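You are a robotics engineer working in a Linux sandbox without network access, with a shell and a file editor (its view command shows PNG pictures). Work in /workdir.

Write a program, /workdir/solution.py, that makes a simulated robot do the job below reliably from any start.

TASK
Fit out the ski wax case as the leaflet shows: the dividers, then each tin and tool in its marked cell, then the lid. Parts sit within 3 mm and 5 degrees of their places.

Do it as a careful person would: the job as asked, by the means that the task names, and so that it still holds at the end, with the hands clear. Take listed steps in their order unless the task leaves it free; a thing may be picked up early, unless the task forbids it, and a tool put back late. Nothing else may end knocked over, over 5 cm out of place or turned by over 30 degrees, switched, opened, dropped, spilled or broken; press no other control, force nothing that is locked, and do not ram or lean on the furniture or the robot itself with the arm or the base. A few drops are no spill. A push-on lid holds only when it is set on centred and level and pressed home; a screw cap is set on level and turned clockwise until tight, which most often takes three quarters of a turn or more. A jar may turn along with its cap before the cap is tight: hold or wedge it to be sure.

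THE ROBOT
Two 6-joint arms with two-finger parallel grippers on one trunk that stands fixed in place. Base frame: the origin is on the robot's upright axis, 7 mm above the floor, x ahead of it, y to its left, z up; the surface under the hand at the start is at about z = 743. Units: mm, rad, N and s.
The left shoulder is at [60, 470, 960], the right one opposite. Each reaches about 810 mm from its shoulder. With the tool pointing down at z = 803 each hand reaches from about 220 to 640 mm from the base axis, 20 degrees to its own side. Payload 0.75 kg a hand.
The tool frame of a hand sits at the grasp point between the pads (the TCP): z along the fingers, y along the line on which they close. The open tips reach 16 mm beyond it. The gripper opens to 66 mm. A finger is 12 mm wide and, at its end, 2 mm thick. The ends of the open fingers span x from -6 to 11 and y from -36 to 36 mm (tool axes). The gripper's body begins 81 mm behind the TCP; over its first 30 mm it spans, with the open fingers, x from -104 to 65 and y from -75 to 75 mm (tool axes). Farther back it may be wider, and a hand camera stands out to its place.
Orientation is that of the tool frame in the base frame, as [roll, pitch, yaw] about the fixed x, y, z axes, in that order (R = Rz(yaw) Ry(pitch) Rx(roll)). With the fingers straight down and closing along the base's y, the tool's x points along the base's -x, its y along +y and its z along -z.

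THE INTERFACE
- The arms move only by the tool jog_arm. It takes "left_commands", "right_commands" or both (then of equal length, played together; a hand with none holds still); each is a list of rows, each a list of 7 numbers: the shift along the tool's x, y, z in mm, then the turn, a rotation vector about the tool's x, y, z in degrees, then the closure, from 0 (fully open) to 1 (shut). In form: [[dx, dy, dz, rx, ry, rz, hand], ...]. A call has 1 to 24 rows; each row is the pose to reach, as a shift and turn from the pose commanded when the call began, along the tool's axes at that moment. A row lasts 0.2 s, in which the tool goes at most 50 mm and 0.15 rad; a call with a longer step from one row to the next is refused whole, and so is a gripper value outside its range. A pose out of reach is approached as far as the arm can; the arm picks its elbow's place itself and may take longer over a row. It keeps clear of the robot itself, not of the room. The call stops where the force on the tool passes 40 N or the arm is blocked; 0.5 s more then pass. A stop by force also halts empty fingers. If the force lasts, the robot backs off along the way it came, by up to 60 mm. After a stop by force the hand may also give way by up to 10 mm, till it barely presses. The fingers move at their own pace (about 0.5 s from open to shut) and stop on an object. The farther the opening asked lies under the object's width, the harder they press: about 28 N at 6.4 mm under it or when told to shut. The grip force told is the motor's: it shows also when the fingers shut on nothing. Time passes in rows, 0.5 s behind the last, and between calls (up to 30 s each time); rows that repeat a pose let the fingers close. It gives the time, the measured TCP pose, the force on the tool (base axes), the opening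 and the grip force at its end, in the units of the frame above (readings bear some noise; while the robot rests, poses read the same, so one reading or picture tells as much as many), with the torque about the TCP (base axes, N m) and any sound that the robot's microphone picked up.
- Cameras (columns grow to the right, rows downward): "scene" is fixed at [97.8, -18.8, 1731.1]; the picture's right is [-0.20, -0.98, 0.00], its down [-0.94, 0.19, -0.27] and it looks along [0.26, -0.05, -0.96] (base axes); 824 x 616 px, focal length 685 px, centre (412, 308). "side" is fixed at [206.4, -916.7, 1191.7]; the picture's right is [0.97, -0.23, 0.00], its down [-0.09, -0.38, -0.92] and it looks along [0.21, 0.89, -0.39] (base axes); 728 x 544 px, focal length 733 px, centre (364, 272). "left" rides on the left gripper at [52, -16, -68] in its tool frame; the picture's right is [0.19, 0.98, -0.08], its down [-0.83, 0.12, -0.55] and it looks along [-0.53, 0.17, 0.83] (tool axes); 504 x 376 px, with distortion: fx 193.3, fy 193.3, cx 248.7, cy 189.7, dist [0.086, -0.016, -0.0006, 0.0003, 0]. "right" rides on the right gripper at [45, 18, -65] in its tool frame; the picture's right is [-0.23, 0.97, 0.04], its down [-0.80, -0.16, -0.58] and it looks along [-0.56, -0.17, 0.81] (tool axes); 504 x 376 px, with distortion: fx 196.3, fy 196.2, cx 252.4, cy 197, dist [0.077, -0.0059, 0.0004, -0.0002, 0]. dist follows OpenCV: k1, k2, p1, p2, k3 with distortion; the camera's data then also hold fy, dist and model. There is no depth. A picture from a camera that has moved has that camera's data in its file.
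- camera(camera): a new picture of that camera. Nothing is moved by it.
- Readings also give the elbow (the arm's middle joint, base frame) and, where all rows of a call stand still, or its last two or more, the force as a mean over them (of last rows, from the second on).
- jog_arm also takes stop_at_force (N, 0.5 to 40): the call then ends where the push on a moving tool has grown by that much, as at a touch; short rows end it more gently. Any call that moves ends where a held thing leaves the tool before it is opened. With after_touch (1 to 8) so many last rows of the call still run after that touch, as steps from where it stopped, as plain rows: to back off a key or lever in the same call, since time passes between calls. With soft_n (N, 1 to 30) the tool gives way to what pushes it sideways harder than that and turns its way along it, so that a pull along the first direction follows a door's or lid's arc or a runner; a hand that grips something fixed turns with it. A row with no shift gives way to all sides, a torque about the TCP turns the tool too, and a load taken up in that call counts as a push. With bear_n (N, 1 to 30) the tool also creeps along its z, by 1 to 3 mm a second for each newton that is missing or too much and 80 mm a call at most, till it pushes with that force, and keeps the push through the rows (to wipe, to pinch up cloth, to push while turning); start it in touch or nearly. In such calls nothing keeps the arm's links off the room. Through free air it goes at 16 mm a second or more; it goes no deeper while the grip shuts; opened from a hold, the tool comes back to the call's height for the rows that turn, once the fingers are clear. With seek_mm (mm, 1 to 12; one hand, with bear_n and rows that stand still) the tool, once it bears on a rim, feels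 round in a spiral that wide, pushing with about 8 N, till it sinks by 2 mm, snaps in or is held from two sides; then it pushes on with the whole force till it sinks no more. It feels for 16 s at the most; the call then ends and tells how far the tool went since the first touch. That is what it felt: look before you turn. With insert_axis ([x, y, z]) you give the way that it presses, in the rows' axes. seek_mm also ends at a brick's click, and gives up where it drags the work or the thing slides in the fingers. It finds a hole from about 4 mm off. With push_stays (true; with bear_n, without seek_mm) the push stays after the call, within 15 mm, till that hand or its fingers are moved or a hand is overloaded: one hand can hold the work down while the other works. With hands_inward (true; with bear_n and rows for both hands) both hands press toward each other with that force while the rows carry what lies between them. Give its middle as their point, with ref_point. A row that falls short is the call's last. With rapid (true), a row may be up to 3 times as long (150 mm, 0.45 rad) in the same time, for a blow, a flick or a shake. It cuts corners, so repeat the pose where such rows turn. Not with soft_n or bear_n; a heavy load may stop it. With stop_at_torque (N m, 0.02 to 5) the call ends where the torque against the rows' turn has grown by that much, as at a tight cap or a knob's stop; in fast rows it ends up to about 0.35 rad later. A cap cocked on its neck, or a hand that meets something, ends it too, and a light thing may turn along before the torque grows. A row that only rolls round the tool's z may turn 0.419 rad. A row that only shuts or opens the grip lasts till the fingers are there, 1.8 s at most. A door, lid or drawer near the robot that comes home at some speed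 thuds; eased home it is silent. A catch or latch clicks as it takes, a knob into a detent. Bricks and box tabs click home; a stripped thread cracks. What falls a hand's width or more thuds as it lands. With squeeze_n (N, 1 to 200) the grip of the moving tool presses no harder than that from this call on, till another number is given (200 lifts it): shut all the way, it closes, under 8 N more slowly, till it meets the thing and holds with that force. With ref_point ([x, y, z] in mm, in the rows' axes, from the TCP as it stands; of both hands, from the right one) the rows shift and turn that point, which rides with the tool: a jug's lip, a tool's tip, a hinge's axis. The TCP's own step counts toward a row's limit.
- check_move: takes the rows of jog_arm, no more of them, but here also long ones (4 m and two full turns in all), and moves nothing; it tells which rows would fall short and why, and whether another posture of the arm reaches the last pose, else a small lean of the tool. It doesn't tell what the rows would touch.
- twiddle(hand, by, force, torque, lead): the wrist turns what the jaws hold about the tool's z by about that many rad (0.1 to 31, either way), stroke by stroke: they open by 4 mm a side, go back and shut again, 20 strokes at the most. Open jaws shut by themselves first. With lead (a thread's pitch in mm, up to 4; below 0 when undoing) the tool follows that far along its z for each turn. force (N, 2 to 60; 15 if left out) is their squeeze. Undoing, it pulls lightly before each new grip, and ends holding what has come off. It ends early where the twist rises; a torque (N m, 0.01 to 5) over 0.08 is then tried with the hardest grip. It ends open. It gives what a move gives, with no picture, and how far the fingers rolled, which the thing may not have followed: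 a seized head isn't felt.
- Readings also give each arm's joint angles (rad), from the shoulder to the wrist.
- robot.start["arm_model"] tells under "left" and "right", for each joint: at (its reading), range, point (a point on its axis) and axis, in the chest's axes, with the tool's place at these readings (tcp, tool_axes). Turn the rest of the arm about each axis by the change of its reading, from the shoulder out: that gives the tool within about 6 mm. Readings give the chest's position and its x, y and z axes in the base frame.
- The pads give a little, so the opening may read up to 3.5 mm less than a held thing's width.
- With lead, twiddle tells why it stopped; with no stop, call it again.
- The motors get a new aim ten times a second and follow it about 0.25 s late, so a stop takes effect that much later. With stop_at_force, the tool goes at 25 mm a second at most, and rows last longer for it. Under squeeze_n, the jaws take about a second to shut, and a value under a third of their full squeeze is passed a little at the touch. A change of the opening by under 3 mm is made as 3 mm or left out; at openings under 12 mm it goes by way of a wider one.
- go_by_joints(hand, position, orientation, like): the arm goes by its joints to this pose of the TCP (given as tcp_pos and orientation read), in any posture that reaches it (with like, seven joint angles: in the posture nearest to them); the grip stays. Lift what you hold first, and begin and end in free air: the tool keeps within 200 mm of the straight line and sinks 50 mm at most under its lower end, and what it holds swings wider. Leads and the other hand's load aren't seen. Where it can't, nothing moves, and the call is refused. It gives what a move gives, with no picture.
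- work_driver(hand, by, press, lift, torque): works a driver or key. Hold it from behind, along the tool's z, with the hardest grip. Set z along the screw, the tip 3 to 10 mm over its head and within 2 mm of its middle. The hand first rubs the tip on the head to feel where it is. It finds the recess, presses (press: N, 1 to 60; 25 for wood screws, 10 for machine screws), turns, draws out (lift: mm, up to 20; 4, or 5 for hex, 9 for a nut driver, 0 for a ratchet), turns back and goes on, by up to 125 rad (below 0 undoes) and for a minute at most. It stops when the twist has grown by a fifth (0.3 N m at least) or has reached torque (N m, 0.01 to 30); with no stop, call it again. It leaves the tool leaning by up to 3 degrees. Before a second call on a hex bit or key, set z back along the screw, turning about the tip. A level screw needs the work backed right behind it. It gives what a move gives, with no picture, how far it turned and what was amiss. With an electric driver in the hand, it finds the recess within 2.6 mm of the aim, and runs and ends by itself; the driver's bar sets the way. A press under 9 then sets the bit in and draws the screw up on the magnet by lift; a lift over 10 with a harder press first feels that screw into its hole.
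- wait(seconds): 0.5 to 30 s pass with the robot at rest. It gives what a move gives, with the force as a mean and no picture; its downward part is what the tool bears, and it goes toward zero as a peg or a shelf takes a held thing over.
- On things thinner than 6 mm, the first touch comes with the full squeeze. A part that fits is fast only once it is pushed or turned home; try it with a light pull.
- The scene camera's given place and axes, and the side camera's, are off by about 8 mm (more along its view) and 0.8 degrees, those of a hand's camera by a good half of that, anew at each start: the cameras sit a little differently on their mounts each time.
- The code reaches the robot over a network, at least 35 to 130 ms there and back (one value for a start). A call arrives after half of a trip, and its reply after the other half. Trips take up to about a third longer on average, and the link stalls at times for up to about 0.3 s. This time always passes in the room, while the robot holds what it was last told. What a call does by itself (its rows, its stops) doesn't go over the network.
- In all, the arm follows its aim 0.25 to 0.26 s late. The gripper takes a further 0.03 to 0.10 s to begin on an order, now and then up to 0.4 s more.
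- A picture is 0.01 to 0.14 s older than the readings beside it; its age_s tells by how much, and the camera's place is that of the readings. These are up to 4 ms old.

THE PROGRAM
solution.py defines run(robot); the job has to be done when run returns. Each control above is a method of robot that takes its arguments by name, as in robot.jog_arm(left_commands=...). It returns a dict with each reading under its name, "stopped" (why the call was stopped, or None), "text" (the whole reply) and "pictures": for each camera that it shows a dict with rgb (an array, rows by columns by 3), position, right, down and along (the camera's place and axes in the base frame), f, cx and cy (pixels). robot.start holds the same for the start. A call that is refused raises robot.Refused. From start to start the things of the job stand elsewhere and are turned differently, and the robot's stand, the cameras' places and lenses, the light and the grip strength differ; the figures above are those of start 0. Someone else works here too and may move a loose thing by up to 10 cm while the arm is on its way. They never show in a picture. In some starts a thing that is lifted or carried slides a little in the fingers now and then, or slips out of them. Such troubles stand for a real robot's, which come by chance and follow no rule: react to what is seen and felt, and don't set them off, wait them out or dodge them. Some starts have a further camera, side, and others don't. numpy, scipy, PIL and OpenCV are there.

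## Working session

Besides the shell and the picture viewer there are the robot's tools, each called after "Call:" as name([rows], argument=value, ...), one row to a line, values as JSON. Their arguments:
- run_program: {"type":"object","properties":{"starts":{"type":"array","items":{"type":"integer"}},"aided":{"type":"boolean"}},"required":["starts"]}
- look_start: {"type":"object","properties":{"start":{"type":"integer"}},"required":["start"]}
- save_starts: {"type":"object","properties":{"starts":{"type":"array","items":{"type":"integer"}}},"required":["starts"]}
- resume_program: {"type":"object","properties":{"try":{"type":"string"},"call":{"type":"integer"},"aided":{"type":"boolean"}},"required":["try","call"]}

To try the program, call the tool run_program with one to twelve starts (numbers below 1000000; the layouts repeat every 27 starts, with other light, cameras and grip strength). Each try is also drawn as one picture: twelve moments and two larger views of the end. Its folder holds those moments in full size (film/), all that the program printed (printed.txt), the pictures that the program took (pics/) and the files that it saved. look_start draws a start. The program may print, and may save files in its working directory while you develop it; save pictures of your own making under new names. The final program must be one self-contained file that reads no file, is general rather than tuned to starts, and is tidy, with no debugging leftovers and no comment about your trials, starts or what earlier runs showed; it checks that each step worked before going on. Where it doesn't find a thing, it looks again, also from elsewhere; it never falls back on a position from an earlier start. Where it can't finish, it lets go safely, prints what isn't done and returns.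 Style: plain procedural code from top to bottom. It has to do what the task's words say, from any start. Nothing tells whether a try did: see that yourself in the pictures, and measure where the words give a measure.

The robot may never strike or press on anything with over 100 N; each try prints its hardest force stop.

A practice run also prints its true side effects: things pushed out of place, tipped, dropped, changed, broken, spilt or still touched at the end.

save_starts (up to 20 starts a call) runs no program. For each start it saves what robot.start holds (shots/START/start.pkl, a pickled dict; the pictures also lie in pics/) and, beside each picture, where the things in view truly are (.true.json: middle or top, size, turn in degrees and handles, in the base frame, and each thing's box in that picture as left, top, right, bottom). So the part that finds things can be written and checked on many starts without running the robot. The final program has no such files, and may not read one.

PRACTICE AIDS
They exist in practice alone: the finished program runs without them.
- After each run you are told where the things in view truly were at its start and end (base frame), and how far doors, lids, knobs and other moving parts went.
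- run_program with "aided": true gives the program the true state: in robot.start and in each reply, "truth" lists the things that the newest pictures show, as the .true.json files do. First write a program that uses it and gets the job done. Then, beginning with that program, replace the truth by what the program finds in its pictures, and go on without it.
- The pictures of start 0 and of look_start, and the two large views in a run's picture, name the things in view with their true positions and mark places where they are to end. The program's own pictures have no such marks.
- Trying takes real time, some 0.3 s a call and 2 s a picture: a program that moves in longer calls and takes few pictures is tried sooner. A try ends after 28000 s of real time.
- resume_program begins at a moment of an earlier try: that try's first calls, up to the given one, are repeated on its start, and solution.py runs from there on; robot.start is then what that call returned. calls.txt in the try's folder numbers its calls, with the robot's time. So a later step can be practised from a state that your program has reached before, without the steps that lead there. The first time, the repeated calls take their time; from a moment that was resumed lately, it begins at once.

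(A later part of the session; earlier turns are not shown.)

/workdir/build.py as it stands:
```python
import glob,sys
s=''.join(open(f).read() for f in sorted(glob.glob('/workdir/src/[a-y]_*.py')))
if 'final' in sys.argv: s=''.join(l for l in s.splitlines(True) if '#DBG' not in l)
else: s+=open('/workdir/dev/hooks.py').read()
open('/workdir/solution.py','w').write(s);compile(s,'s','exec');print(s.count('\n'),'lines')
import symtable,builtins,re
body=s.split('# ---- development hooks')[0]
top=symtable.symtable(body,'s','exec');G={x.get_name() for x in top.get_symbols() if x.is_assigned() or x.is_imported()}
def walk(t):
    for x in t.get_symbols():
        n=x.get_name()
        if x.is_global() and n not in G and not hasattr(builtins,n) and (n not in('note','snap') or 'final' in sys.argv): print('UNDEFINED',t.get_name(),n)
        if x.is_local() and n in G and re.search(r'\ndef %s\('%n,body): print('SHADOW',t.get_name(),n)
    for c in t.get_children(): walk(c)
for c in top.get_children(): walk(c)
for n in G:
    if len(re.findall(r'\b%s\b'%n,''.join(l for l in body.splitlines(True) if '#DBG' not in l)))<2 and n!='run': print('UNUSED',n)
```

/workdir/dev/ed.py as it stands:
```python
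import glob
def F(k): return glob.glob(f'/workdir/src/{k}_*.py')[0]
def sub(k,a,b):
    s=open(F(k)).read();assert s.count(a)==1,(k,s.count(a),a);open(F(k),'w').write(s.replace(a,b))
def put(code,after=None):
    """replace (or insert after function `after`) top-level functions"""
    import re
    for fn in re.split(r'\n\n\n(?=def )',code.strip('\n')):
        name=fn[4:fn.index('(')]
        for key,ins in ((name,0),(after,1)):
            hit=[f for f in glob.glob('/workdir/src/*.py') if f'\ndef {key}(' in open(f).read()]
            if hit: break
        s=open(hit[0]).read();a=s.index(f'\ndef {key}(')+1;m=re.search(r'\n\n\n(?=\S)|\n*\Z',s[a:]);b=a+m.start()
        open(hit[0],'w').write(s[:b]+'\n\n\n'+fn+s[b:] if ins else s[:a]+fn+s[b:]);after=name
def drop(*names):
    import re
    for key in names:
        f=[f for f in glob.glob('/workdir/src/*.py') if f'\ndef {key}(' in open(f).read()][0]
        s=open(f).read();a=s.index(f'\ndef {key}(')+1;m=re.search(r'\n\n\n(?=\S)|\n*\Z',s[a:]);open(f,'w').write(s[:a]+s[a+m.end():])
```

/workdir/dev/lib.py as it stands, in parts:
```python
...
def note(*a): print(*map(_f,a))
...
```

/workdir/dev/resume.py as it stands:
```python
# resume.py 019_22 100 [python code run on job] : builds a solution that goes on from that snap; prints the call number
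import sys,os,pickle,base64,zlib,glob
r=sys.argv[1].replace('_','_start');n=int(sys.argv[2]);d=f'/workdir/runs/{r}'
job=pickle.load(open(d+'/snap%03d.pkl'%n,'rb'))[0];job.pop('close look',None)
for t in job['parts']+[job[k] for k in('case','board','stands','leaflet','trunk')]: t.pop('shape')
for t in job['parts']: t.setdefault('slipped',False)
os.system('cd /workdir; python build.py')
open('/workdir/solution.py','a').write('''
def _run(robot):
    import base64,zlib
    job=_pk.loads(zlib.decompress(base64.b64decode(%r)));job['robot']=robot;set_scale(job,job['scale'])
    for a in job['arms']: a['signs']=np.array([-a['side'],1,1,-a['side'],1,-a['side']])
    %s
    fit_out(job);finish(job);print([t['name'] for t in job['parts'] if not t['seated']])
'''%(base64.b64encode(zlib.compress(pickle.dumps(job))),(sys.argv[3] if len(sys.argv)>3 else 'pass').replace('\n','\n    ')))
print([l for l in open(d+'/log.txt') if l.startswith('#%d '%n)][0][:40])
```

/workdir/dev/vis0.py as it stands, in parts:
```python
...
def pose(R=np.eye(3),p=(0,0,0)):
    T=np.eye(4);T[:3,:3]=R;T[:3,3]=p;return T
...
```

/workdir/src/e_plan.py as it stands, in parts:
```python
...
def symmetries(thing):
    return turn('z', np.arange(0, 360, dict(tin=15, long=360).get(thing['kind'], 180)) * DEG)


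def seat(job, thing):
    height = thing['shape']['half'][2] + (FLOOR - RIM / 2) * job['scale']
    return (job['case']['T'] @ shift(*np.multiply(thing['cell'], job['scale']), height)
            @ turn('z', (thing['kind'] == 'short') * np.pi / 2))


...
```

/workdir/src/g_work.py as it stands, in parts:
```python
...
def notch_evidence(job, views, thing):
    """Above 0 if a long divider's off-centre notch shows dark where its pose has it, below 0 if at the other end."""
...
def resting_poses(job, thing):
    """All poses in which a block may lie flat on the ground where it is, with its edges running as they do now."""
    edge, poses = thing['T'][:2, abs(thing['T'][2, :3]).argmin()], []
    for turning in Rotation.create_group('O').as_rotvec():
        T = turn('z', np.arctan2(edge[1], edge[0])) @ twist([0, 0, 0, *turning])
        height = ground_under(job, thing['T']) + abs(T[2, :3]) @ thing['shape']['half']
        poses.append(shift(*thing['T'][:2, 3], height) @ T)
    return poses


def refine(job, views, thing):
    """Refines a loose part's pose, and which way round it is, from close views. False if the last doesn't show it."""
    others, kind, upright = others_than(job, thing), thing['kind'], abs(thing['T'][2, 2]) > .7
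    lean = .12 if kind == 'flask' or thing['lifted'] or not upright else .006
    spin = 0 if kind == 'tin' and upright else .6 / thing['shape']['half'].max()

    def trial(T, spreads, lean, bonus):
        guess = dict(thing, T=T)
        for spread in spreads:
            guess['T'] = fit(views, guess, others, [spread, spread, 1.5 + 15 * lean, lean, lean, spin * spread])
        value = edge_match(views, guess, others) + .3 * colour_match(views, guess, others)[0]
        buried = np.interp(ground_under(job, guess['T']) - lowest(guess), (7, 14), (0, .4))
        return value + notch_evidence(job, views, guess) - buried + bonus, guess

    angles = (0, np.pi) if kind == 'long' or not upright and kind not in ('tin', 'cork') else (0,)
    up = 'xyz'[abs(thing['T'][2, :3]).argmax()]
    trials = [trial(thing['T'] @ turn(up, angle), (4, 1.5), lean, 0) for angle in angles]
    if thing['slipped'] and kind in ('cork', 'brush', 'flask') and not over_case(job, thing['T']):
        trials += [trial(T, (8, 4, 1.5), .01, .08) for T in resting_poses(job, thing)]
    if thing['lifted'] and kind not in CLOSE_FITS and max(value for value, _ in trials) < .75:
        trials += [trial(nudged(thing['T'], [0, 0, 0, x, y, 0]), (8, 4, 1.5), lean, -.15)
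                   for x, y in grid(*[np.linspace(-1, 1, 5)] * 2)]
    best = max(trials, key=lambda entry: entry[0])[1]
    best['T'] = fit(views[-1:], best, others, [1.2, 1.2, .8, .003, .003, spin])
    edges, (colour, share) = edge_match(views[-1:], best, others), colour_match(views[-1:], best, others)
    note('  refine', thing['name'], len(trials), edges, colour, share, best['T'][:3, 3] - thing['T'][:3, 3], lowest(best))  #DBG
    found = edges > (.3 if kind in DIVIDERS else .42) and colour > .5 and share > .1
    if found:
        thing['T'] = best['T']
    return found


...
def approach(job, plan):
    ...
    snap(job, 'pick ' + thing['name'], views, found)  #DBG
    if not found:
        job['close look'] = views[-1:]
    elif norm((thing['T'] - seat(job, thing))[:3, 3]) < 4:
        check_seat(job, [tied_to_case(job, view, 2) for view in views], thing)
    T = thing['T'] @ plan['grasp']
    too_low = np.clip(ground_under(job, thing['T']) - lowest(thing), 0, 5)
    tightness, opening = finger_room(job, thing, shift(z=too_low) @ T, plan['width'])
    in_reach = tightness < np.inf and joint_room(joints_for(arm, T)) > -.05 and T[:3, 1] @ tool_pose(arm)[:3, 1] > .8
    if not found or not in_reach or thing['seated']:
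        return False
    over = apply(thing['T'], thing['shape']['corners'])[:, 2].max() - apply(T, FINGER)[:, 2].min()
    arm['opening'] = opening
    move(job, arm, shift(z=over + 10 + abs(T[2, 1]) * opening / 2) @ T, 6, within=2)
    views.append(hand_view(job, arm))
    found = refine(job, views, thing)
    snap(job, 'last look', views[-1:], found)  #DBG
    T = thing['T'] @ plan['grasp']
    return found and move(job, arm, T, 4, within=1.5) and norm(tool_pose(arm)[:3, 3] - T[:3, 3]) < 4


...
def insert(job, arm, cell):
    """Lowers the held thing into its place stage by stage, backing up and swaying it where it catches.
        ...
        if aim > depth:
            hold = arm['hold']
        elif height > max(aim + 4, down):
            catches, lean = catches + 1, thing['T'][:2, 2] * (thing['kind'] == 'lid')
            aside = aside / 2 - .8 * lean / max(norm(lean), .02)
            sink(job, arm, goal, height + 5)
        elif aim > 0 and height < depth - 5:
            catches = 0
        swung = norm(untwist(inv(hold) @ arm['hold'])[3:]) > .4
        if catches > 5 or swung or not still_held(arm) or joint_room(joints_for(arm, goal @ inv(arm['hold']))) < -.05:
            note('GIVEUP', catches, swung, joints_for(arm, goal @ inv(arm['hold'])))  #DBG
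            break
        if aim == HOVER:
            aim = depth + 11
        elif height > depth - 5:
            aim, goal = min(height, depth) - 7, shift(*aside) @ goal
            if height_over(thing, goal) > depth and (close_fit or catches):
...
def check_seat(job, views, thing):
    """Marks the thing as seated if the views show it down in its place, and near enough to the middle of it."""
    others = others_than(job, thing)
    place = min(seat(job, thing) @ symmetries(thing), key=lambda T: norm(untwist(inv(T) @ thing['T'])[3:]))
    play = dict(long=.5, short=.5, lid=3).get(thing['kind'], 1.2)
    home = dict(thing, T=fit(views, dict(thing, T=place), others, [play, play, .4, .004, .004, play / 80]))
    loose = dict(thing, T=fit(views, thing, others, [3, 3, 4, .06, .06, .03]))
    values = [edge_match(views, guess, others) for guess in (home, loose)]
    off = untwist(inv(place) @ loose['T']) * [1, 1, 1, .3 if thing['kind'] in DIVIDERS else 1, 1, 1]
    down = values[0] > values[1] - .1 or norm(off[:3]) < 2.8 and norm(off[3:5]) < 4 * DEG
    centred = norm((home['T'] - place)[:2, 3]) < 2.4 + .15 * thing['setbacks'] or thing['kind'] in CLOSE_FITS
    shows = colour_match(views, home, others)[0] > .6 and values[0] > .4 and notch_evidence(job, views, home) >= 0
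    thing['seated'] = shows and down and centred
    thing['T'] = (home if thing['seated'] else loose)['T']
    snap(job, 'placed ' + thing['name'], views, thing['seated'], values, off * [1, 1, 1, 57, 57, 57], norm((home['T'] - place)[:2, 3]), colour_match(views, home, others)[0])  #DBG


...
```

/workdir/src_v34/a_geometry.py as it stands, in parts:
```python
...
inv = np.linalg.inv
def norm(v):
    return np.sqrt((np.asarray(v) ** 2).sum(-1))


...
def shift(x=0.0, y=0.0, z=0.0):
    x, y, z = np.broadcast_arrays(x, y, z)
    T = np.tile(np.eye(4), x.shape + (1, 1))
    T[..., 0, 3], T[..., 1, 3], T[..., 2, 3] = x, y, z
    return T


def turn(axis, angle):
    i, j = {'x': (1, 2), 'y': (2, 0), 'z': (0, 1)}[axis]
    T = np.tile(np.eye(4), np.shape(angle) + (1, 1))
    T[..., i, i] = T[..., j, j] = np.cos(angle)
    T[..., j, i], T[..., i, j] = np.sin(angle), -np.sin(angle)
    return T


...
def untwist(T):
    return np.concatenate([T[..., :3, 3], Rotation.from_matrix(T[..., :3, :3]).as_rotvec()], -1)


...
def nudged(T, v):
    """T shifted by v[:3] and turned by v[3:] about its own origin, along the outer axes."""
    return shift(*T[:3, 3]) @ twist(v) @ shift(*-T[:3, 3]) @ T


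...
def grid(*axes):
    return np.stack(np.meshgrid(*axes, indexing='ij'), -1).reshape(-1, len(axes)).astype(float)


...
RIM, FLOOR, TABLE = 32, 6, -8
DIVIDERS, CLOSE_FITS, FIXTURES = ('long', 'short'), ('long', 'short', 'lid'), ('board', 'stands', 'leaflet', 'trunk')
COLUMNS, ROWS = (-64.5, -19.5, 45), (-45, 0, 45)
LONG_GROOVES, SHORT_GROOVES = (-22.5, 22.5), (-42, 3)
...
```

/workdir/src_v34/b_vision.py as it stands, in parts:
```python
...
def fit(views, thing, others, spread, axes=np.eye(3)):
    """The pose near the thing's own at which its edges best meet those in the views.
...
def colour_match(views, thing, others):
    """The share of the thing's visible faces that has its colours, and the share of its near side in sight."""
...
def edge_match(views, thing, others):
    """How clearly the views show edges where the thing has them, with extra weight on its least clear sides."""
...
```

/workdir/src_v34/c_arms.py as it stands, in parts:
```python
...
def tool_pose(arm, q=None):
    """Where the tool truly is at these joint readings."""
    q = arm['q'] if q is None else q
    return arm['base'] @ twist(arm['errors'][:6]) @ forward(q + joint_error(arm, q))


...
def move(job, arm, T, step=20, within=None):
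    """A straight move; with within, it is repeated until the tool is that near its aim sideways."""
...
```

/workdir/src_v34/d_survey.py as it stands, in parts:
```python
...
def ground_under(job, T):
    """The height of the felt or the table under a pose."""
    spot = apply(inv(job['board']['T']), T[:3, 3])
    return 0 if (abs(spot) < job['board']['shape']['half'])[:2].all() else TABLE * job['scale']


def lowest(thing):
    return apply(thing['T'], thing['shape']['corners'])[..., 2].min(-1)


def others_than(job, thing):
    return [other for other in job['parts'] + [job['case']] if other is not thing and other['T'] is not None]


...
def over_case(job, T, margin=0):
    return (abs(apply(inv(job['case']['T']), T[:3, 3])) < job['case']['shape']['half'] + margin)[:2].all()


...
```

```bash
cd /workdir && python - <<'E'
import sys;sys.path.insert(0,'dev')
from ed import *
put('''def angle_between(A, B):
    return norm(untwist(inv(A) @ B)[3:])''','heading')
put('''def nearest_twin(thing, T, like):
    """Of the poses in which the thing looks as it does at T, the one that is turned least from the other pose."""
    return min(T @ symmetries(thing), key=lambda twin: angle_between(twin, like))''','symmetries')
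put('''def refine(job, views, thing):
    """Refines a loose part's pose, and which way round it is, from close views. False if the last doesn't show it."""
    others, kind, upright = others_than(job, thing), thing['kind'], abs(thing['T'][2, 2]) > .7
    lean = .12 if kind == 'flask' or thing['lifted'] or not upright else .006
    spin = 0 if kind == 'tin' and upright else .6 / thing['shape']['half'].max()

    def trial(T, spreads, lean, bonus):
        guess = dict(thing, T=T)
        for spread in spreads:
            guess['T'] = fit(views, guess, others, [spread, spread, 1.5 + 15 * lean, lean, lean, spin * spread])
        value = edge_match(views, guess, others) + .3 * colour_match(views, guess, others)[0]
        buried = np.interp(ground_under(job, guess['T']) - lowest(guess), (9, 15), (0, .4))
        return value + notch_evidence(job, views, guess) - buried + bonus, guess

    angles = (0, np.pi) if kind == 'long' or not upright and kind not in ('tin', 'cork') else (0,)
    up = 'xyz'[abs(thing['T'][2, :3]).argmax()]
    trials = [trial(thing['T'] @ turn(up, angle), (4, 1.5), lean, 0) for angle in angles]
    unclear = thing['lifted'] and kind not in CLOSE_FITS and max(value for value, _ in trials) < .75
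    if kind in BLOCKS and (unclear or thing['slipped']) and not over_case(job, thing['T']):
        trials += [trial(T, (8, 4, 1.5), .01, .08) for T in resting_poses(job, thing)]
    if unclear:
        trials += [trial(nudged(thing['T'], [0, 0, 0, x, y, 0]), (8, 4, 1.5), lean, -.15)
                   for x, y in grid(*[np.linspace(-1, 1, 5)] * 2)]
    best = max(trials, key=lambda entry: entry[0])[1]
    best['T'] = fit(views[-1:], best, others, [1.2, 1.2, .8, .003, .003, spin])
    edges, (colour, share) = edge_match(views[-1:], best, others), colour_match(views[-1:], best, others)
    note('  refine', thing['name'], len(trials), edges, colour, share, best['T'][:3, 3] - thing['T'][:3, 3], lowest(best))  #DBG
    found = edges > (.3 if kind in DIVIDERS else .42) and colour > .5 and share > .1
    if found:
        thing.update(T=nearest_twin(thing, best['T'], thing['T']), slipped=False)
    return found''')
sub('g',"""        poses.append(shift(*thing['T'][:2, 3], height) @ T)
    return poses""","""        poses.append(shift(*thing['T'][:2, 3], height) @ T)
    return [T for T in poses if T[2, 2] > -.5 or thing['kind'] == 'brush']""")
sub('a',"""DIVIDERS, CLOSE_FITS, FIXTURES = ('long', 'short'), ('long', 'short', 'lid'), ('board', 'stands', 'leaflet', 'trunk')
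""","""DIVIDERS, BLOCKS, CLOSE_FITS = ('long', 'short'), ('cork', 'brush', 'flask'), ('long', 'short', 'lid')
FIXTURES = ('board', 'stands', 'leaflet', 'trunk')
""")
sub('g',"T[:3, 1] @ tool_pose(arm)[:3, 1] > .8","angle_between(T, tool_pose(arm)) < .6")
sub('g',"""    return found and move(job, arm, T, 4, within=1.5) and norm(tool_pose(arm)[:3, 3] - T[:3, 3]) < 4
""","""    if not found or angle_between(T, tool_pose(arm)) > .6:
        return False
    return move(job, arm, T, 4, within=1.5) and norm(tool_pose(arm)[:3, 3] - T[:3, 3]) < 4
""")
sub('g',"norm(untwist(inv(hold) @ arm['hold'])[3:]) > .4","angle_between(hold, arm['hold']) > .4")
sub('g',"""    others = others_than(job, thing)
    place = min(seat(job, thing) @ symmetries(thing), key=lambda T: norm(untwist(inv(T) @ thing['T'])[3:]))
""","""    others, place = others_than(job, thing), nearest_twin(thing, seat(job, thing), thing['T'])
""")
E
python dev/resume.py 024_56 16 "th=job['parts'][11];th['T']=None;th['slipped']=True"
```

```text
1771 lines
#16 c88 t923 survey (0.63 0.72 0.71)
```

Call:
resume_program(try="024_start56", call=610, aided=true)

```text
start 56: the simulator could not run this start; take another
```

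```bash
cd /workdir && ls runs | tail -3; grep -n -E " 92[2-4]" runs/024_start56/calls.txt | cut -c1-80 | head -5; python dev/resume.py 023_56 97 "th=job['parts'][11]
for k in range(7):
    view=look_over(job)
    if abs(th['T'][2,1])>.7 and not job['worker']['held']: break
    T=th['T'];th['T']=T@turn('x',np.pi) if T[2,2]>.7 else T;S=np.array(free_stops(job,view,th));th['T']=T
    want=abs(S[:,2,0 if T[2,2]>.7 else 1])>.7
    plan=plan_carry(job,th,S[want],S[~want]);note('SETUP',plan and (plan['cost'],plan['goal'][2,:3]))
    if job['worker']['held'] or pick(job,plan): put_down(job,plan)
th['T']=None;th['slipped']=True;note('SETUPDONE')"
```

```text
025_start56
mock_start0
mock_start44
608:608 923.1 s jog_arm
609:609 923.9 s go_by_joints
610:610 923.9 s camera
611:611 924.4 s camera
1771 lines
#97 c522 t782 survey (0.71 0.73 0.71)
```

Call:
resume_program(try="023_start56", call=522, aided=true)

```text
start 56: the program ran to its end; ended at 1646 s after 369 calls; force stops 0; side effects: none; picture: runs/026_start56/film.png
truly, at the start (base frame, mm): long divider middle [308.0, 192.0, 772.0], turned 92.0 degrees; short divider middle [395.0, 195.0, 772.0], turned 92.0 degrees; long divider middle [339.0, 201.0, 772.0], turned 91.0 degrees; short divider middle [438.0, 197.0, 772.0], turned 92.0 degrees; white wax tin middle [485.0, 175.0, 786.0], turned -48.0 degrees; green wax tin middle [526.0, 125.0, 786.0], turned -162.0 degrees; blue wax tin middle [555.0, 259.0, 786.0], turned -87.0 degrees; purple wax tin middle [542.0, 195.0, 786.0], turned -72.0 degrees; red wax tin middle [467.0, 258.0, 786.0], turned -45.0 degrees; yellow wax tin middle [644.0, 277.0, 778.0], turned 14.0 degrees; waxing cork middle [541.0, 28.0, 784.0], turned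 -88.0 degrees; black ski brush middle [545.0, -78.0, 784.0], turned -88.0 degrees; orange cleaner flask middle [287.0, -83.0, 786.0], turned -101.0 degrees; wax case lid middle [467.0, -255.0, 802.0], turned 85.0 degrees; ski wax case middle [399.0, -31.0, 775.0], turned -88.0 degrees; green project board middle [433.0, -29.0, 760.0], turned -88.0 degrees
truly, at the end (base frame, mm): long divider middle [420.0, -30.0, 778.0], turned -88.0 degrees; short divider middle [397.0, 10.0, 778.0], turned -178.0 degrees; long divider middle [377.0, -32.0, 778.0], turned -88.0 degrees; short divider middle [399.0, -34.0, 778.0], turned -178.0 degrees; white wax tin middle [439.0, 33.0, 791.0], turned -62.0 degrees; green wax tin middle [396.0, 30.0, 791.0], turned -162.0 degrees; blue wax tin middle [353.0, 29.0, 791.0], turned -58.0 degrees; purple wax tin middle [440.0, -10.0, 791.0], turned -123.0 degrees; red wax tin middle [398.0, -12.0, 791.0], turned -59.0 degrees; yellow wax tin middle [354.0, -15.0, 791.0], turned 76.0 degrees; waxing cork middle [444.0, -73.0, 790.0], turned -88.0 degrees; black ski brush middle [356.0, -77.0, 790.0], turned 92.0 degrees; orange cleaner flask middle [399.0, -74.0, 792.0], turned -89.0 degrees; wax case lid middle [399.0, -30.0, 808.0], turned 92.0 degrees
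[]
```

```bash
cd /workdir; python dev/sm.py 026 | sed 's/{[^}]*}/^/g'; python dev/score.py 026 2>&1 | tail -1 | cut -c1-250; sed -n '/SETUPDONE/,$p' runs/026_start56/log.txt | grep -E "PLAN|LOST|STOP|refine brush|gripped|Trace|GIVE" | sed 's/ c[0-9]* t[0-9]*//; s/refine brush/rf/; s/ 0\./ ./g; s/\[.*\]//' | cut -c1-60 | head -40 | tr -s ' ' | tr '\n' ' ' | sed 's/PLAN/\n/g'; python build.py
```

```text
56: <SETUP><SETUP><SETUP><SETUPDONE> bru bru*(13)?#21 bru?#23 bru*(15)?#33 bru*(15) bru bru*(23) bru(11)^ fla lid^ | 1645s 26min
56 case moves: 0 | | lon0.5 lon0.6 sho0.9 sho0.2 whi1.2 gre1.2 blu0.8 pur1.7 red0.4 yel1.7 cor0.4 bru1.8 fla1.5 lid1.0

 (brush left 1.67 1 44.58 16.00 .00 )  rf 50 .59 1.00 1.00 1.35 
 (brush left 12.73 2 62.03 90.00 90.00 )  rf 2 .66 1.00 1.00 -1.19  rf 2 .40 1.00 1.00 -1.79 
 (brush left 3.35 1 44.58 16.00 .00 )  rf 1 .39 1.00 1.00 1.26 
 (brush left 15.37 2 62.03 90.00 90.00 )  rf 2 .62 1.00 .79 -0.53  rf 2 .41 .95 .95 -1.24 
 (brush left 14.68 2 62.03 90.00 90.00 )  rf 2 .56 1.00 .82 .47  rf 2 .56 1.00 1.00 -0.85 
 (brush left 4.13 1 44.58 16.00 .00 )  rf 50 .56 1.00 1.00 1.24 
 (brush left 23.03 2 62.03 90.00 -90.00 )  rf 2 .76 1.00 .74 1.89  rf 2 .65 .98 .90 1.41  gripped 47.20 48.03   rf 2 .63 1.00 1.00 2.49 
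 (brush left 10.90 1 44.58 32.00 .00 )  rf 2 .73 .96 .74 -0.13  rf 2 .66 .96 .78 .24  gripped 33.60 34.58  
 (flask right .06 1 34.01 .00 .00 )  gripped 21.80 24.01  
 (lid right .03 1 34.97 .00 .00 )  gripped 25.00 24.97  1771 lines
```

```bash
cd /workdir && python - <<'E'
import sys;sys.path.insert(0,'dev')
from ed import *
sub('g',"(.3 if kind in DIVIDERS else .42)","(.3 if kind in DIVIDERS else .42 if upright else .36)")
E
python build.py; rm -rf src_v35; cp -r src src_v35
df -h /workdir | tail -1; du -sh runs
```

```text
1771 lines
/dev/vda        252G   23G   59G  29% /
21G	runs
```

Call:
run_program(starts=[59,66,67,68,69,70,71,72,73,74,76,79], aided=true)

```text
start 59: the program ran to its end; ended at 1219 s after 755 calls; force stops 0; side effects: none; picture: runs/027_start59/film.png
truly, at the start (base frame, mm): long divider middle [334.0, 104.0, 769.0], turned 80.0 degrees; short divider middle [418.0, 89.0, 768.0], turned 64.0 degrees; long divider middle [359.0, 108.0, 769.0], turned 81.0 degrees; short divider middle [460.0, 81.0, 768.0], turned 80.0 degrees; white wax tin middle [625.0, 67.0, 774.0], turned -108.0 degrees; green wax tin middle [561.0, 22.0, 782.0], turned -43.0 degrees; blue wax tin middle [553.0, 111.0, 782.0], turned -170.0 degrees; purple wax tin middle [687.0, 68.0, 774.0], turned 119.0 degrees; red wax tin middle [496.0, 27.0, 782.0], turned 125.0 degrees; yellow wax tin middle [533.0, 66.0, 782.0], turned -114.0 degrees; waxing cork middle [524.0, -104.0, 780.0], turned -100.0 degrees; black ski brush middle [506.0, -207.0, 780.0], turned -100.0 degrees; orange cleaner flask middle [257.0, -368.0, 782.0], turned -46.0 degrees; wax case lid middle [387.0, -362.0, 798.0], turned 94.0 degrees; ski wax case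 middle [374.0, -131.0, 771.0], turned -100.0 degrees; green project board middle [407.0, -137.0, 757.0], turned -100.0 degrees
truly, at the end (base frame, mm): long divider middle [357.0, -123.0, 774.0], turned -100.0 degrees; short divider middle [378.0, -130.0, 774.0], turned 170.0 degrees; long divider middle [399.0, -131.0, 774.0], turned -100.0 degrees; short divider middle [385.0, -88.0, 774.0], turned 170.0 degrees; white wax tin middle [431.0, -73.0, 788.0], turned -114.0 degrees; green wax tin middle [388.0, -67.0, 788.0], turned -45.0 degrees; blue wax tin middle [346.0, -59.0, 788.0], turned -141.0 degrees; purple wax tin middle [424.0, -116.0, 788.0], turned 0.0 degrees; red wax tin middle [381.0, -109.0, 788.0], turned 172.0 degrees; yellow wax tin middle [340.0, -102.0, 788.0], turned 157.0 degrees; waxing cork middle [413.0, -177.0, 786.0], turned -100.0 degrees; black ski brush middle [329.0, -162.0, 786.0], turned -100.0 degrees; orange cleaner flask middle [372.0, -169.0, 788.0], turned -100.0 degrees; wax case lid middle [378.0, -127.0, 804.0], turned 80.0 degrees
The case is fitted out and closed.

start 66: the program ran to its end; ended at 2072 s after 944 calls; force stops 0; side effects: none; picture: runs/027_start66/film.png
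truly, at the start (base frame, mm): long divider middle [291.0, 226.0, 761.0], turned 92.0 degrees; short divider middle [366.0, 229.0, 761.0], turned 89.0 degrees; long divider middle [322.0, 212.0, 761.0], turned 93.0 degrees; short divider middle [426.0, 232.0, 761.0], turned 92.0 degrees; white wax tin middle [477.0, 270.0, 775.0], turned 151.0 degrees; green wax tin middle [593.0, 259.0, 767.0], turned -67.0 degrees; blue wax tin middle [541.0, 161.0, 775.0], turned -91.0 degrees; purple wax tin middle [523.0, 222.0, 775.0], turned 178.0 degrees; red wax tin middle [460.0, 221.0, 775.0], turned 138.0 degrees; yellow wax tin middle [522.0, 293.0, 775.0], turned 47.0 degrees; waxing cork middle [532.0, 57.0, 773.0], turned -88.0 degrees; black ski brush middle [536.0, -53.0, 773.0], turned -88.0 degrees; orange cleaner flask middle [352.0, -301.0, 775.0], turned -75.0 degrees; wax case lid middle [479.0, -229.0, 792.0], turned 92.0 degrees; ski wax case middle [385.0, -4.0, 764.0], turned -88.0 degrees; green project board middle [420.0, -3.0, 748.0], turned -88.0 degrees
truly, at the end (base frame, mm): long divider middle [363.0, -10.0, 767.0], turned -88.0 degrees; short divider middle [384.0, 33.0, 767.0], turned -178.0 degrees; long divider middle [408.0, -8.0, 767.0], turned -88.0 degrees; short divider middle [386.0, -12.0, 767.0], turned -178.0 degrees; white wax tin middle [428.0, 58.0, 781.0], turned 31.0 degrees; green wax tin middle [383.0, 55.0, 781.0], turned -96.0 degrees; blue wax tin middle [339.0, 53.0, 781.0], turned -89.0 degrees; purple wax tin middle [430.0, 12.0, 781.0], turned 161.0 degrees; red wax tin middle [385.0, 11.0, 781.0], turned 53.0 degrees; yellow wax tin middle [340.0, 9.0, 781.0], turned -76.0 degrees; waxing cork middle [431.0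, -51.0, 779.0], turned -89.0 degrees; black ski brush middle [344.0, -53.0, 779.0], turned -88.0 degrees; orange cleaner flask middle [387.0, -53.0, 781.0], turned -88.0 degrees; wax case lid middle [385.0, -10.0, 798.0], turned 92.0 degrees
The case is fitted out and closed.

start 67: the program ran to its end; ended at 1073 s after 707 calls; force stops 0; side effects: none; picture: runs/027_start67/film.png
truly, at the start (base frame, mm): long divider middle [336.0, 224.0, 773.0], turned 99.0 degrees; short divider middle [424.0, 237.0, 773.0], turned 99.0 degrees; long divider middle [380.0, 231.0, 773.0], turned 99.0 degrees; short divider middle [453.0, 243.0, 773.0], turned 96.0 degrees; white wax tin middle [516.0, 186.0, 787.0], turned 14.0 degrees; green wax tin middle [520.0, 234.0, 787.0], turned 56.0 degrees; blue wax tin middle [660.0, 301.0, 779.0], turned 95.0 degrees; purple wax tin middle [586.0, 319.0, 787.0], turned 45.0 degrees; red wax tin middle [567.0, 270.0, 787.0], turned 59.0 degrees; yellow wax tin middle [524.0, 299.0, 787.0], turned -121.0 degrees; waxing cork middle [592.0, 83.0, 785.0], turned -81.0 degrees; black ski brush middle [608.0, -24.0, 785.0], turned -81.0 degrees; orange cleaner flask middle [415.0, -311.0, 788.0], turned 70.0 degrees; wax case lid middle [565.0, -249.0, 804.0], turned 13.0 degrees; ski wax case middle [454.0, 7.0, 776.0], turned -81.0 degrees; green project board middle [488.0, 12.0, 761.0], turned -81.0 degrees
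truly, at the end (base frame, mm): long divider middle [476.0, 10.0, 779.0], turned -81.0 degrees; short divider middle [448.0, 48.0, 779.0], turned -171.0 degrees; long divider middle [432.0, 3.0, 779.0], turned -81.0 degrees; short divider middle [454.0, 4.0, 779.0], turned 9.0 degrees; white wax tin middle [487.0, 77.0, 793.0], turned 59.0 degrees; green wax tin middle [443.0, 70.0, 793.0], turned 7.0 degrees; blue wax tin middle [400.0, 64.0, 793.0], turned 171.0 degrees; purple wax tin middle [494.0, 33.0, 793.0], turned -76.0 degrees; red wax tin middle [450.0, 27.0, 793.0], turned 44.0 degrees; yellow wax tin middle [407.0, 20.0, 793.0], turned 120.0 degrees; waxing cork middle [504.0, -31.0, 791.0], turned -81.0 degrees; black ski brush middle [418.0, -44.0, 791.0], turned -82.0 degrees; orange cleaner flask middle [460.0, -36.0, 793.0], turned 99.0 degrees; wax case lid middle [453.0, 6.0, 810.0], turned 99.0 degrees
The case is fitted out and closed.

start 68: the program ran to its end; ended at 1277 s after 797 calls; force stops 0; side effects: none; picture: runs/027_start68/film.png
truly, at the start (base frame, mm): long divider middle [280.0, 126.0, 774.0], turned 99.0 degrees; short divider middle [368.0, 140.0, 774.0], turned 99.0 degrees; long divider middle [324.0, 133.0, 774.0], turned 99.0 degrees; short divider middle [412.0, 147.0, 774.0], turned 99.0 degrees; white wax tin middle [512.0, 219.0, 788.0], turned -100.0 degrees; green wax tin middle [458.0, 207.0, 788.0], turned 132.0 degrees; blue wax tin middle [596.0, 222.0, 780.0], turned 44.0 degrees; purple wax tin middle [468.0, 133.0, 788.0], turned 90.0 degrees; red wax tin middle [488.0, 88.0, 788.0], turned -88.0 degrees; yellow wax tin middle [545.0, 179.0, 788.0], turned -112.0 degrees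; waxing cork middle [536.0, -14.0, 786.0], turned -81.0 degrees; black ski brush middle [553.0, -121.0, 786.0], turned -81.0 degrees; orange cleaner flask middle [276.0, -208.0, 785.0], turned -72.0 degrees; wax case lid middle [516.0, -368.0, 805.0], turned 75.0 degrees; ski wax case middle [398.0, -90.0, 777.0], turned -81.0 degrees; green project board middle [433.0, -85.0, 762.0], turned -81.0 degrees
truly, at the end (base frame, mm): long divider middle [420.0, -86.0, 780.0], turned -81.0 degrees; short divider middle [392.0, -49.0, 780.0], turned 9.0 degrees; long divider middle [377.0, -93.0, 780.0], turned -81.0 degrees; short divider middle [399.0, -93.0, 780.0], turned 9.0 degrees; white wax tin middle [433.0, -19.0, 794.0], turned -148.0 degrees; green wax tin middle [389.0, -27.0, 794.0], turned -34.0 degrees; blue wax tin middle [344.0, -33.0, 794.0], turned 31.0 degrees; purple wax tin middle [440.0, -65.0, 794.0], turned 103.0 degrees; red wax tin middle [395.0, -70.0, 794.0], turned -118.0 degrees; yellow wax tin middle [352.0, -80.0, 794.0], turned 47.0 degrees; waxing cork middle [449.0, -127.0, 792.0], turned -81.0 degrees; black ski brush middle [362.0, -141.0, 792.0], turned 99.0 degrees; orange cleaner flask middle [405.0, -133.0, 794.0], turned -80.0 degrees; wax case lid middle [398.0, -91.0, 811.0], turned 99.0 degrees
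The case is fitted out and closed.

start 69: the program ran to its end; ended at 1194 s after 771 calls; force stops 0; side effects: none; picture: runs/027_start69/film.png
truly, at the start (base frame, mm): long divider middle [366.0, 261.0, 777.0], turned 83.0 degrees; short divider middle [469.0, 244.0, 777.0], turned 86.0 degrees; long divider middle [410.0, 255.0, 777.0], turned 83.0 degrees; short divider middle [499.0, 244.0, 777.0], turned -97.0 degrees; white wax tin middle [552.0, 285.0, 791.0], turned 114.0 degrees; green wax tin middle [592.0, 245.0, 791.0], turned 18.0 degrees; blue wax tin middle [597.0, 150.0, 791.0], turned 146.0 degrees; purple wax tin middle [537.0, 192.0, 791.0], turned -33.0 degrees; red wax tin middle [616.0, 294.0, 791.0], turned 179.0 degrees; yellow wax tin middle [669.0, 250.0, 783.0], turned -101.0 degrees; waxing cork middle [574.0, 54.0, 789.0], turned -97.0 degrees; black ski brush middle [560.0, -54.0, 789.0], turned -97.0 degrees; orange cleaner flask middle [276.0, -193.0, 791.0], turned -84.0 degrees; wax case lid middle [453.0, -274.0, 808.0], turned 49.0 degrees; ski wax case middle [420.0, 19.0, 780.0], turned -97.0 degrees; green project board middle [454.0, 14.0, 765.0], turned -97.0 degrees
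truly, at the end (base frame, mm): long divider middle [399.0, 23.0, 783.0], turned -97.0 degrees; short divider middle [426.0, 62.0, 783.0], turned 173.0 degrees; long divider middle [443.0, 17.0, 783.0], turned -97.0 degrees; short divider middle [421.0, 17.0, 783.0], turned -7.0 degrees; white wax tin middle [472.0, 78.0, 797.0], turned 97.0 degrees; green wax tin middle [431.0, 83.0, 797.0], turned -33.0 degrees; blue wax tin middle [385.0, 90.0, 797.0], turned 148.0 degrees; purple wax tin middle [467.0, 34.0, 797.0], turned -77.0 degrees; red wax tin middle [423.0, 40.0, 797.0], turned -87.0 degrees; yellow wax tin middle [380.0, 45.0, 797.0], turned -49.0 degrees; waxing cork middle [460.0, -30.0, 795.0], turned -97.0 degrees; black ski brush middle [372.0, -19.0, 795.0], turned -96.0 degrees; orange cleaner flask middle [414.0, -24.0, 797.0], turned -97.0 degrees; wax case lid middle [420.0, 20.0, 814.0], turned 83.0 degrees
The case is fitted out and closed.

start 70: the program ran to its end; ended at 1115 s after 717 calls; force stops 0; side effects: none; picture: runs/027_start70/film.png
truly, at the start (base frame, mm): long divider middle [339.0, 246.0, 776.0], turned 103.0 degrees; short divider middle [413.0, 276.0, 776.0], turned 96.0 degrees; long divider middle [379.0, 256.0, 776.0], turned 103.0 degrees; short divider middle [460.0, 274.0, 776.0], turned 103.0 degrees; white wax tin middle [609.0, 376.0, 781.0], turned 44.0 degrees; green wax tin middle [482.0, 340.0, 789.0], turned -80.0 degrees; blue wax tin middle [513.0, 282.0, 789.0], turned -63.0 degrees; purple wax tin middle [581.0, 248.0, 789.0], turned 50.0 degrees; red wax tin middle [521.0, 224.0, 789.0], turned -137.0 degrees; yellow wax tin middle [541.0, 349.0, 789.0], turned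 -65.0 degrees; waxing cork middle [588.0, 133.0, 787.0], turned -77.0 degrees; black ski brush middle [611.0, 34.0, 787.0], turned -77.0 degrees; orange cleaner flask middle [460.0, -245.0, 789.0], turned -167.0 degrees; wax case lid middle [586.0, -148.0, 804.0], turned -161.0 degrees; ski wax case middle [464.0, 52.0, 778.0], turned -77.0 degrees; green project board middle [496.0, 59.0, 764.0], turned -77.0 degrees
truly, at the end (base frame, mm): long divider middle [482.0, 54.0, 781.0], turned -77.0 degrees; short divider middle [453.0, 87.0, 781.0], turned -167.0 degrees; long divider middle [441.0, 44.0, 781.0], turned -77.0 degrees; short divider middle [462.0, 46.0, 781.0], turned -167.0 degrees; white wax tin middle [489.0, 116.0, 794.0], turned -1.0 degrees; green wax tin middle [447.0, 107.0, 794.0], turned -76.0 degrees; blue wax tin middle [408.0, 97.0, 794.0], turned -33.0 degrees; purple wax tin middle [498.0, 76.0, 794.0], turned 20.0 degrees; red wax tin middle [460.0, 65.0, 794.0], turned 179.0 degrees; yellow wax tin middle [418.0, 57.0, 794.0], turned 176.0 degrees; waxing cork middle [513.0, 18.0, 792.0], turned -77.0 degrees; black ski brush middle [432.0, -1.0, 792.0], turned -77.0 degrees; orange cleaner flask middle [472.0, 8.0, 795.0], turned 103.0 degrees; wax case lid middle [462.0, 48.0, 810.0], turned -77.0 degrees
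The case is fitted out and closed.

start 71: the program ran to its end; ended at 1187 s after 749 calls; force stops 0; side effects: none; picture: runs/027_start71/film.png
truly, at the start (base frame, mm): long divider middle [365.0, 221.0, 762.0], turned 103.0 degrees; short divider middle [448.0, 241.0, 762.0], turned 103.0 degrees; long divider middle [407.0, 231.0, 762.0], turned 103.0 degrees; short divider middle [473.0, 251.0, 762.0], turned 108.0 degrees; white wax tin middle [604.0, 187.0, 776.0], turned -97.0 degrees; green wax tin middle [644.0, 314.0, 768.0], turned -46.0 degrees; blue wax tin middle [579.0, 271.0, 776.0], turned 11.0 degrees; purple wax tin middle [545.0, 309.0, 776.0], turned -124.0 degrees; red wax tin middle [557.0, 173.0, 776.0], turned -109.0 degrees; yellow wax tin middle [511.0, 265.0, 776.0], turned 173.0 degrees; waxing cork middle [622.0, 107.0, 774.0], turned -77.0 degrees; black ski brush middle [646.0, 6.0, 774.0], turned -77.0 degrees; orange cleaner flask middle [463.0, -228.0, 776.0], turned 35.0 degrees; wax case lid middle [628.0, -224.0, 792.0], turned -179.0 degrees; ski wax case middle [496.0, 23.0, 765.0], turned -77.0 degrees; green project board middle [528.0, 31.0, 750.0], turned -77.0 degrees
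truly, at the end (base frame, mm): long divider middle [517.0, 21.0, 768.0], turned -76.0 degrees; short divider middle [497.0, 13.0, 768.0], turned 14.0 degrees; long divider middle [475.0, 10.0, 768.0], turned -76.0 degrees; short divider middle [486.0, 54.0, 768.0], turned 14.0 degrees; white wax tin middle [523.0, 85.0, 781.0], turned -144.0 degrees; green wax tin middle [480.0, 76.0, 781.0], turned -73.0 degrees; blue wax tin middle [439.0, 64.0, 781.0], turned 73.0 degrees; purple wax tin middle [533.0, 44.0, 781.0], turned 157.0 degrees; red wax tin middle [491.0, 34.0, 781.0], turned -78.0 degrees; yellow wax tin middle [450.0, 23.0, 781.0], turned 169.0 degrees; waxing cork middle [548.0, -16.0, 779.0], turned -77.0 degrees; black ski brush middle [466.0, -36.0, 779.0], turned -76.0 degrees; orange cleaner flask middle [506.0, -26.0, 782.0], turned 105.0 degrees; wax case lid middle [497.0, 16.0, 797.0], turned -76.0 degrees
The case is fitted out and closed.

start 72: the program ran to its end; ended at 1041 s after 627 calls; force stops 0; side effects: none; picture: runs/027_start72/film.png
truly, at the start (base frame, mm): long divider middle [306.0, 161.0, 765.0], turned 95.0 degrees; short divider middle [392.0, 169.0, 765.0], turned 95.0 degrees; long divider middle [349.0, 165.0, 765.0], turned 95.0 degrees; short divider middle [435.0, 173.0, 765.0], turned 95.0 degrees; white wax tin middle [480.0, 237.0, 779.0], turned -171.0 degrees; green wax tin middle [667.0, 204.0, 771.0], turned 13.0 degrees; blue wax tin middle [553.0, 112.0, 779.0], turned 115.0 degrees; purple wax tin middle [542.0, 226.0, 779.0], turned 164.0 degrees; red wax tin middle [475.0, 159.0, 779.0], turned -16.0 degrees; yellow wax tin middle [499.0, 95.0, 779.0], turned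 -130.0 degrees; waxing cork middle [546.0, 9.0, 777.0], turned -85.0 degrees; black ski brush middle [555.0, -96.0, 777.0], turned -85.0 degrees; orange cleaner flask middle [314.0, -224.0, 779.0], turned 144.0 degrees; wax case lid middle [493.0, -281.0, 795.0], turned -64.0 degrees; ski wax case middle [407.0, -56.0, 768.0], turned -85.0 degrees; green project board middle [441.0, -53.0, 753.0], turned -85.0 degrees
truly, at the end (base frame, mm): long divider middle [429.0, -57.0, 771.0], turned -84.0 degrees; short divider middle [408.0, -62.0, 771.0], turned 6.0 degrees; long divider middle [386.0, -61.0, 771.0], turned -84.0 degrees; short divider middle [403.0, -19.0, 771.0], turned -174.0 degrees; white wax tin middle [444.0, 7.0, 784.0], turned -165.0 degrees; green wax tin middle [402.0, 2.0, 784.0], turned 75.0 degrees; blue wax tin middle [358.0, -2.0, 784.0], turned 87.0 degrees; purple wax tin middle [448.0, -36.0, 784.0], turned 162.0 degrees; red wax tin middle [404.0, -39.0, 784.0], turned -13.0 degrees; yellow wax tin middle [362.0, -43.0, 784.0], turned -160.0 degrees; waxing cork middle [454.0, -97.0, 782.0], turned -85.0 degrees; black ski brush middle [367.0, -106.0, 782.0], turned 96.0 degrees; orange cleaner flask middle [411.0, -103.0, 785.0], turned 96.0 degrees; wax case lid middle [407.0, -60.0, 801.0], turned -84.0 degrees
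The case is fitted out and closed.

start 73: the program ran to its end; ended at 1088 s after 683 calls; force stops 0; side effects: none; picture: runs/027_start73/film.png
truly, at the start (base frame, mm): long divider middle [274.0, 218.0, 777.0], turned 93.0 degrees; short divider middle [361.0, 223.0, 777.0], turned 93.0 degrees; long divider middle [317.0, 221.0, 777.0], turned 93.0 degrees; short divider middle [405.0, 225.0, 777.0], turned 93.0 degrees; white wax tin middle [453.0, 205.0, 791.0], turned -170.0 degrees; green wax tin middle [632.0, 255.0, 783.0], turned -126.0 degrees; blue wax tin middle [442.0, 158.0, 791.0], turned -5.0 degrees; purple wax tin middle [522.0, 227.0, 791.0], turned -134.0 degrees; red wax tin middle [462.0, 256.0, 791.0], turned 56.0 degrees; yellow wax tin middle [514.0, 145.0, 791.0], turned 123.0 degrees; waxing cork middle [512.0, 55.0, 789.0], turned -87.0 degrees; black ski brush middle [517.0, -52.0, 789.0], turned -87.0 degrees; orange cleaner flask middle [285.0, -218.0, 792.0], turned -99.0 degrees; wax case lid middle [427.0, -272.0, 808.0], turned -176.0 degrees; ski wax case middle [368.0, -6.0, 780.0], turned -87.0 degrees; green project board middle [402.0, -4.0, 765.0], turned -87.0 degrees
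truly, at the end (base frame, mm): long divider middle [391.0, -6.0, 783.0], turned -87.0 degrees; short divider middle [367.0, 34.0, 783.0], turned -177.0 degrees; long divider middle [347.0, -8.0, 783.0], turned -87.0 degrees; short divider middle [369.0, -10.0, 783.0], turned -177.0 degrees; white wax tin middle [410.0, 58.0, 797.0], turned -139.0 degrees; green wax tin middle [366.0, 56.0, 797.0], turned -28.0 degrees; blue wax tin middle [322.0, 53.0, 797.0], turned 22.0 degrees; purple wax tin middle [412.0, 13.0, 797.0], turned -149.0 degrees; red wax tin middle [369.0, 12.0, 797.0], turned -50.0 degrees; yellow wax tin middle [325.0, 10.0, 797.0], turned -87.0 degrees; waxing cork middle [416.0, -48.0, 795.0], turned -88.0 degrees; black ski brush middle [327.0, -53.0, 795.0], turned 92.0 degrees; orange cleaner flask middle [371.0, -51.0, 797.0], turned -88.0 degrees; wax case lid middle [369.0, -7.0, 814.0], turned -87.0 degrees
The case is fitted out and closed.

start 74: the program ran to its end; ended at 1281 s after 775 calls; force stops 0; side effects: none; picture: runs/027_start74/film.png
truly, at the start (base frame, mm): long divider middle [301.0, 51.0, 764.0], turned 85.0 degrees; short divider middle [390.0, 44.0, 764.0], turned 85.0 degrees; long divider middle [323.0, 39.0, 764.0], turned 82.0 degrees; short divider middle [434.0, 40.0, 764.0], turned -73.0 degrees; white wax tin middle [466.0, 101.0, 777.0], turned 103.0 degrees; green wax tin middle [490.0, 41.0, 777.0], turned -27.0 degrees; blue wax tin middle [547.0, 10.0, 777.0], turned 147.0 degrees; purple wax tin middle [599.0, 44.0, 770.0], turned -102.0 degrees; red wax tin middle [512.0, -60.0, 777.0], turned -127.0 degrees; yellow wax tin middle [542.0, 85.0, 777.0], turned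 -53.0 degrees; waxing cork middle [518.0, -147.0, 775.0], turned -95.0 degrees; black ski brush middle [508.0, -256.0, 775.0], turned -95.0 degrees; orange cleaner flask middle [289.0, -384.0, 778.0], turned -158.0 degrees; wax case lid middle [425.0, -497.0, 794.0], turned 128.0 degrees; ski wax case middle [365.0, -188.0, 767.0], turned -95.0 degrees; green project board middle [399.0, -191.0, 751.0], turned -95.0 degrees
truly, at the end (base frame, mm): long divider middle [388.0, -192.0, 769.0], turned -95.0 degrees; short divider middle [365.0, -192.0, 769.0], turned 175.0 degrees; long divider middle [343.0, -188.0, 769.0], turned -95.0 degrees; short divider middle [369.0, -148.0, 769.0], turned -5.0 degrees; white wax tin middle [415.0, -129.0, 783.0], turned 123.0 degrees; green wax tin middle [370.0, -125.0, 783.0], turned -74.0 degrees; blue wax tin middle [327.0, -122.0, 783.0], turned 146.0 degrees; purple wax tin middle [410.0, -172.0, 783.0], turned 40.0 degrees; red wax tin middle [367.0, -171.0, 783.0], turned -95.0 degrees; yellow wax tin middle [322.0, -166.0, 783.0], turned -73.0 degrees; waxing cork middle [405.0, -240.0, 781.0], turned -95.0 degrees; black ski brush middle [316.0, -231.0, 781.0], turned -96.0 degrees; orange cleaner flask middle [360.0, -234.0, 784.0], turned -95.0 degrees; wax case lid middle [425.0, -497.0, 794.0], turned 128.0 degrees
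Not in place: lid.

start 76: the program ran to its end; ended at 1134 s after 676 calls; force stops 0; side effects: none; picture: runs/027_start76/film.png
truly, at the start (base frame, mm): long divider middle [267.0, 163.0, 769.0], turned 88.0 degrees; short divider middle [351.0, 161.0, 769.0], turned -114.0 degrees; long divider middle [309.0, 162.0, 769.0], turned 88.0 degrees; short divider middle [394.0, 160.0, 769.0], turned 88.0 degrees; white wax tin middle [512.0, 68.0, 782.0], turned -135.0 degrees; green wax tin middle [449.0, 208.0, 782.0], turned -102.0 degrees; blue wax tin middle [515.0, 221.0, 782.0], turned -92.0 degrees; purple wax tin middle [577.0, 189.0, 775.0], turned -140.0 degrees; red wax tin middle [439.0, 142.0, 782.0], turned -135.0 degrees; yellow wax tin middle [412.0, 70.0, 782.0], turned 174.0 degrees; waxing cork middle [483.0, -12.0, 781.0], turned -92.0 degrees; black ski brush middle [481.0, -116.0, 781.0], turned -92.0 degrees; orange cleaner flask middle [267.0, -242.0, 783.0], turned 165.0 degrees; wax case lid middle [433.0, -340.0, 798.0], turned 64.0 degrees; ski wax case middle [341.0, -60.0, 772.0], turned -92.0 degrees; green project board middle [374.0, -61.0, 757.0], turned -92.0 degrees
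truly, at the end (base frame, mm): long divider middle [319.0, -62.0, 775.0], turned -91.0 degrees; short divider middle [341.0, -23.0, 775.0], turned -1.0 degrees; long divider middle [362.0, -63.0, 775.0], turned -91.0 degrees; short divider middle [341.0, -65.0, 775.0], turned 179.0 degrees; white wax tin middle [385.0, -2.0, 788.0], turned -151.0 degrees; green wax tin middle [342.0, -1.0, 788.0], turned -73.0 degrees; blue wax tin middle [300.0, 0.0, 788.0], turned -76.0 degrees; purple wax tin middle [385.0, -46.0, 788.0], turned 145.0 degrees; red wax tin middle [341.0, -44.0, 788.0], turned 139.0 degrees; yellow wax tin middle [299.0, -42.0, 788.0], turned 10.0 degrees; waxing cork middle [380.0, -106.0, 786.0], turned 89.0 degrees; black ski brush middle [298.0, -104.0, 786.0], turned -91.0 degrees; orange cleaner flask middle [339.0, -105.0, 789.0], turned 89.0 degrees; wax case lid middle [340.0, -63.0, 804.0], turned 89.0 degrees
The case is fitted out and closed.

start 79: the program ran to its end; ended at 1501 s after 936 calls; force stops 0; side effects: none; picture: runs/027_start79/film.png
truly, at the start (base frame, mm): long divider middle [381.0, 119.0, 773.0], turned 96.0 degrees; short divider middle [464.0, 128.0, 773.0], turned 96.0 degrees; long divider middle [432.0, 109.0, 773.0], turned 103.0 degrees; short divider middle [505.0, 132.0, 773.0], turned 96.0 degrees; white wax tin middle [652.0, 222.0, 778.0], turned -54.0 degrees; green wax tin middle [597.0, 91.0, 786.0], turned -162.0 degrees; blue wax tin middle [551.0, 126.0, 786.0], turned -36.0 degrees; purple wax tin middle [546.0, 60.0, 786.0], turned 44.0 degrees; red wax tin middle [620.0, 134.0, 786.0], turned -104.0 degrees; yellow wax tin middle [563.0, 199.0, 786.0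], turned -120.0 degrees; waxing cork middle [615.0, -23.0, 784.0], turned -84.0 degrees; black ski brush middle [627.0, -124.0, 784.0], turned -84.0 degrees; orange cleaner flask middle [371.0, -301.0, 783.0], turned 117.0 degrees; wax case lid middle [556.0, -310.0, 801.0], turned -169.0 degrees; ski wax case middle [483.0, -89.0, 775.0], turned -84.0 degrees; green project board middle [515.0, -85.0, 761.0], turned -84.0 degrees
truly, at the end (base frame, mm): long divider middle [498.0, -87.0, 778.0], turned -83.0 degrees; short divider middle [478.0, -93.0, 778.0], turned 7.0 degrees; long divider middle [456.0, -92.0, 778.0], turned -83.0 degrees; short divider middle [473.0, -51.0, 778.0], turned 7.0 degrees; white wax tin middle [510.0, -25.0, 791.0], turned -81.0 degrees; green wax tin middle [469.0, -30.0, 791.0], turned -166.0 degrees; blue wax tin middle [427.0, -35.0, 791.0], turned -48.0 degrees; purple wax tin middle [515.0, -68.0, 791.0], turned 2.0 degrees; red wax tin middle [474.0, -72.0, 791.0], turned -135.0 degrees; yellow wax tin middle [433.0, -77.0, 791.0], turned -178.0 degrees; waxing cork middle [523.0, -126.0, 789.0], turned -83.0 degrees; black ski brush middle [440.0, -136.0, 789.0], turned -83.0 degrees; orange cleaner flask middle [481.0, -131.0, 792.0], turned -83.0 degrees; wax case lid middle [478.0, -89.0, 807.0], turned -83.0 degrees
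The case is fitted out and closed.
```

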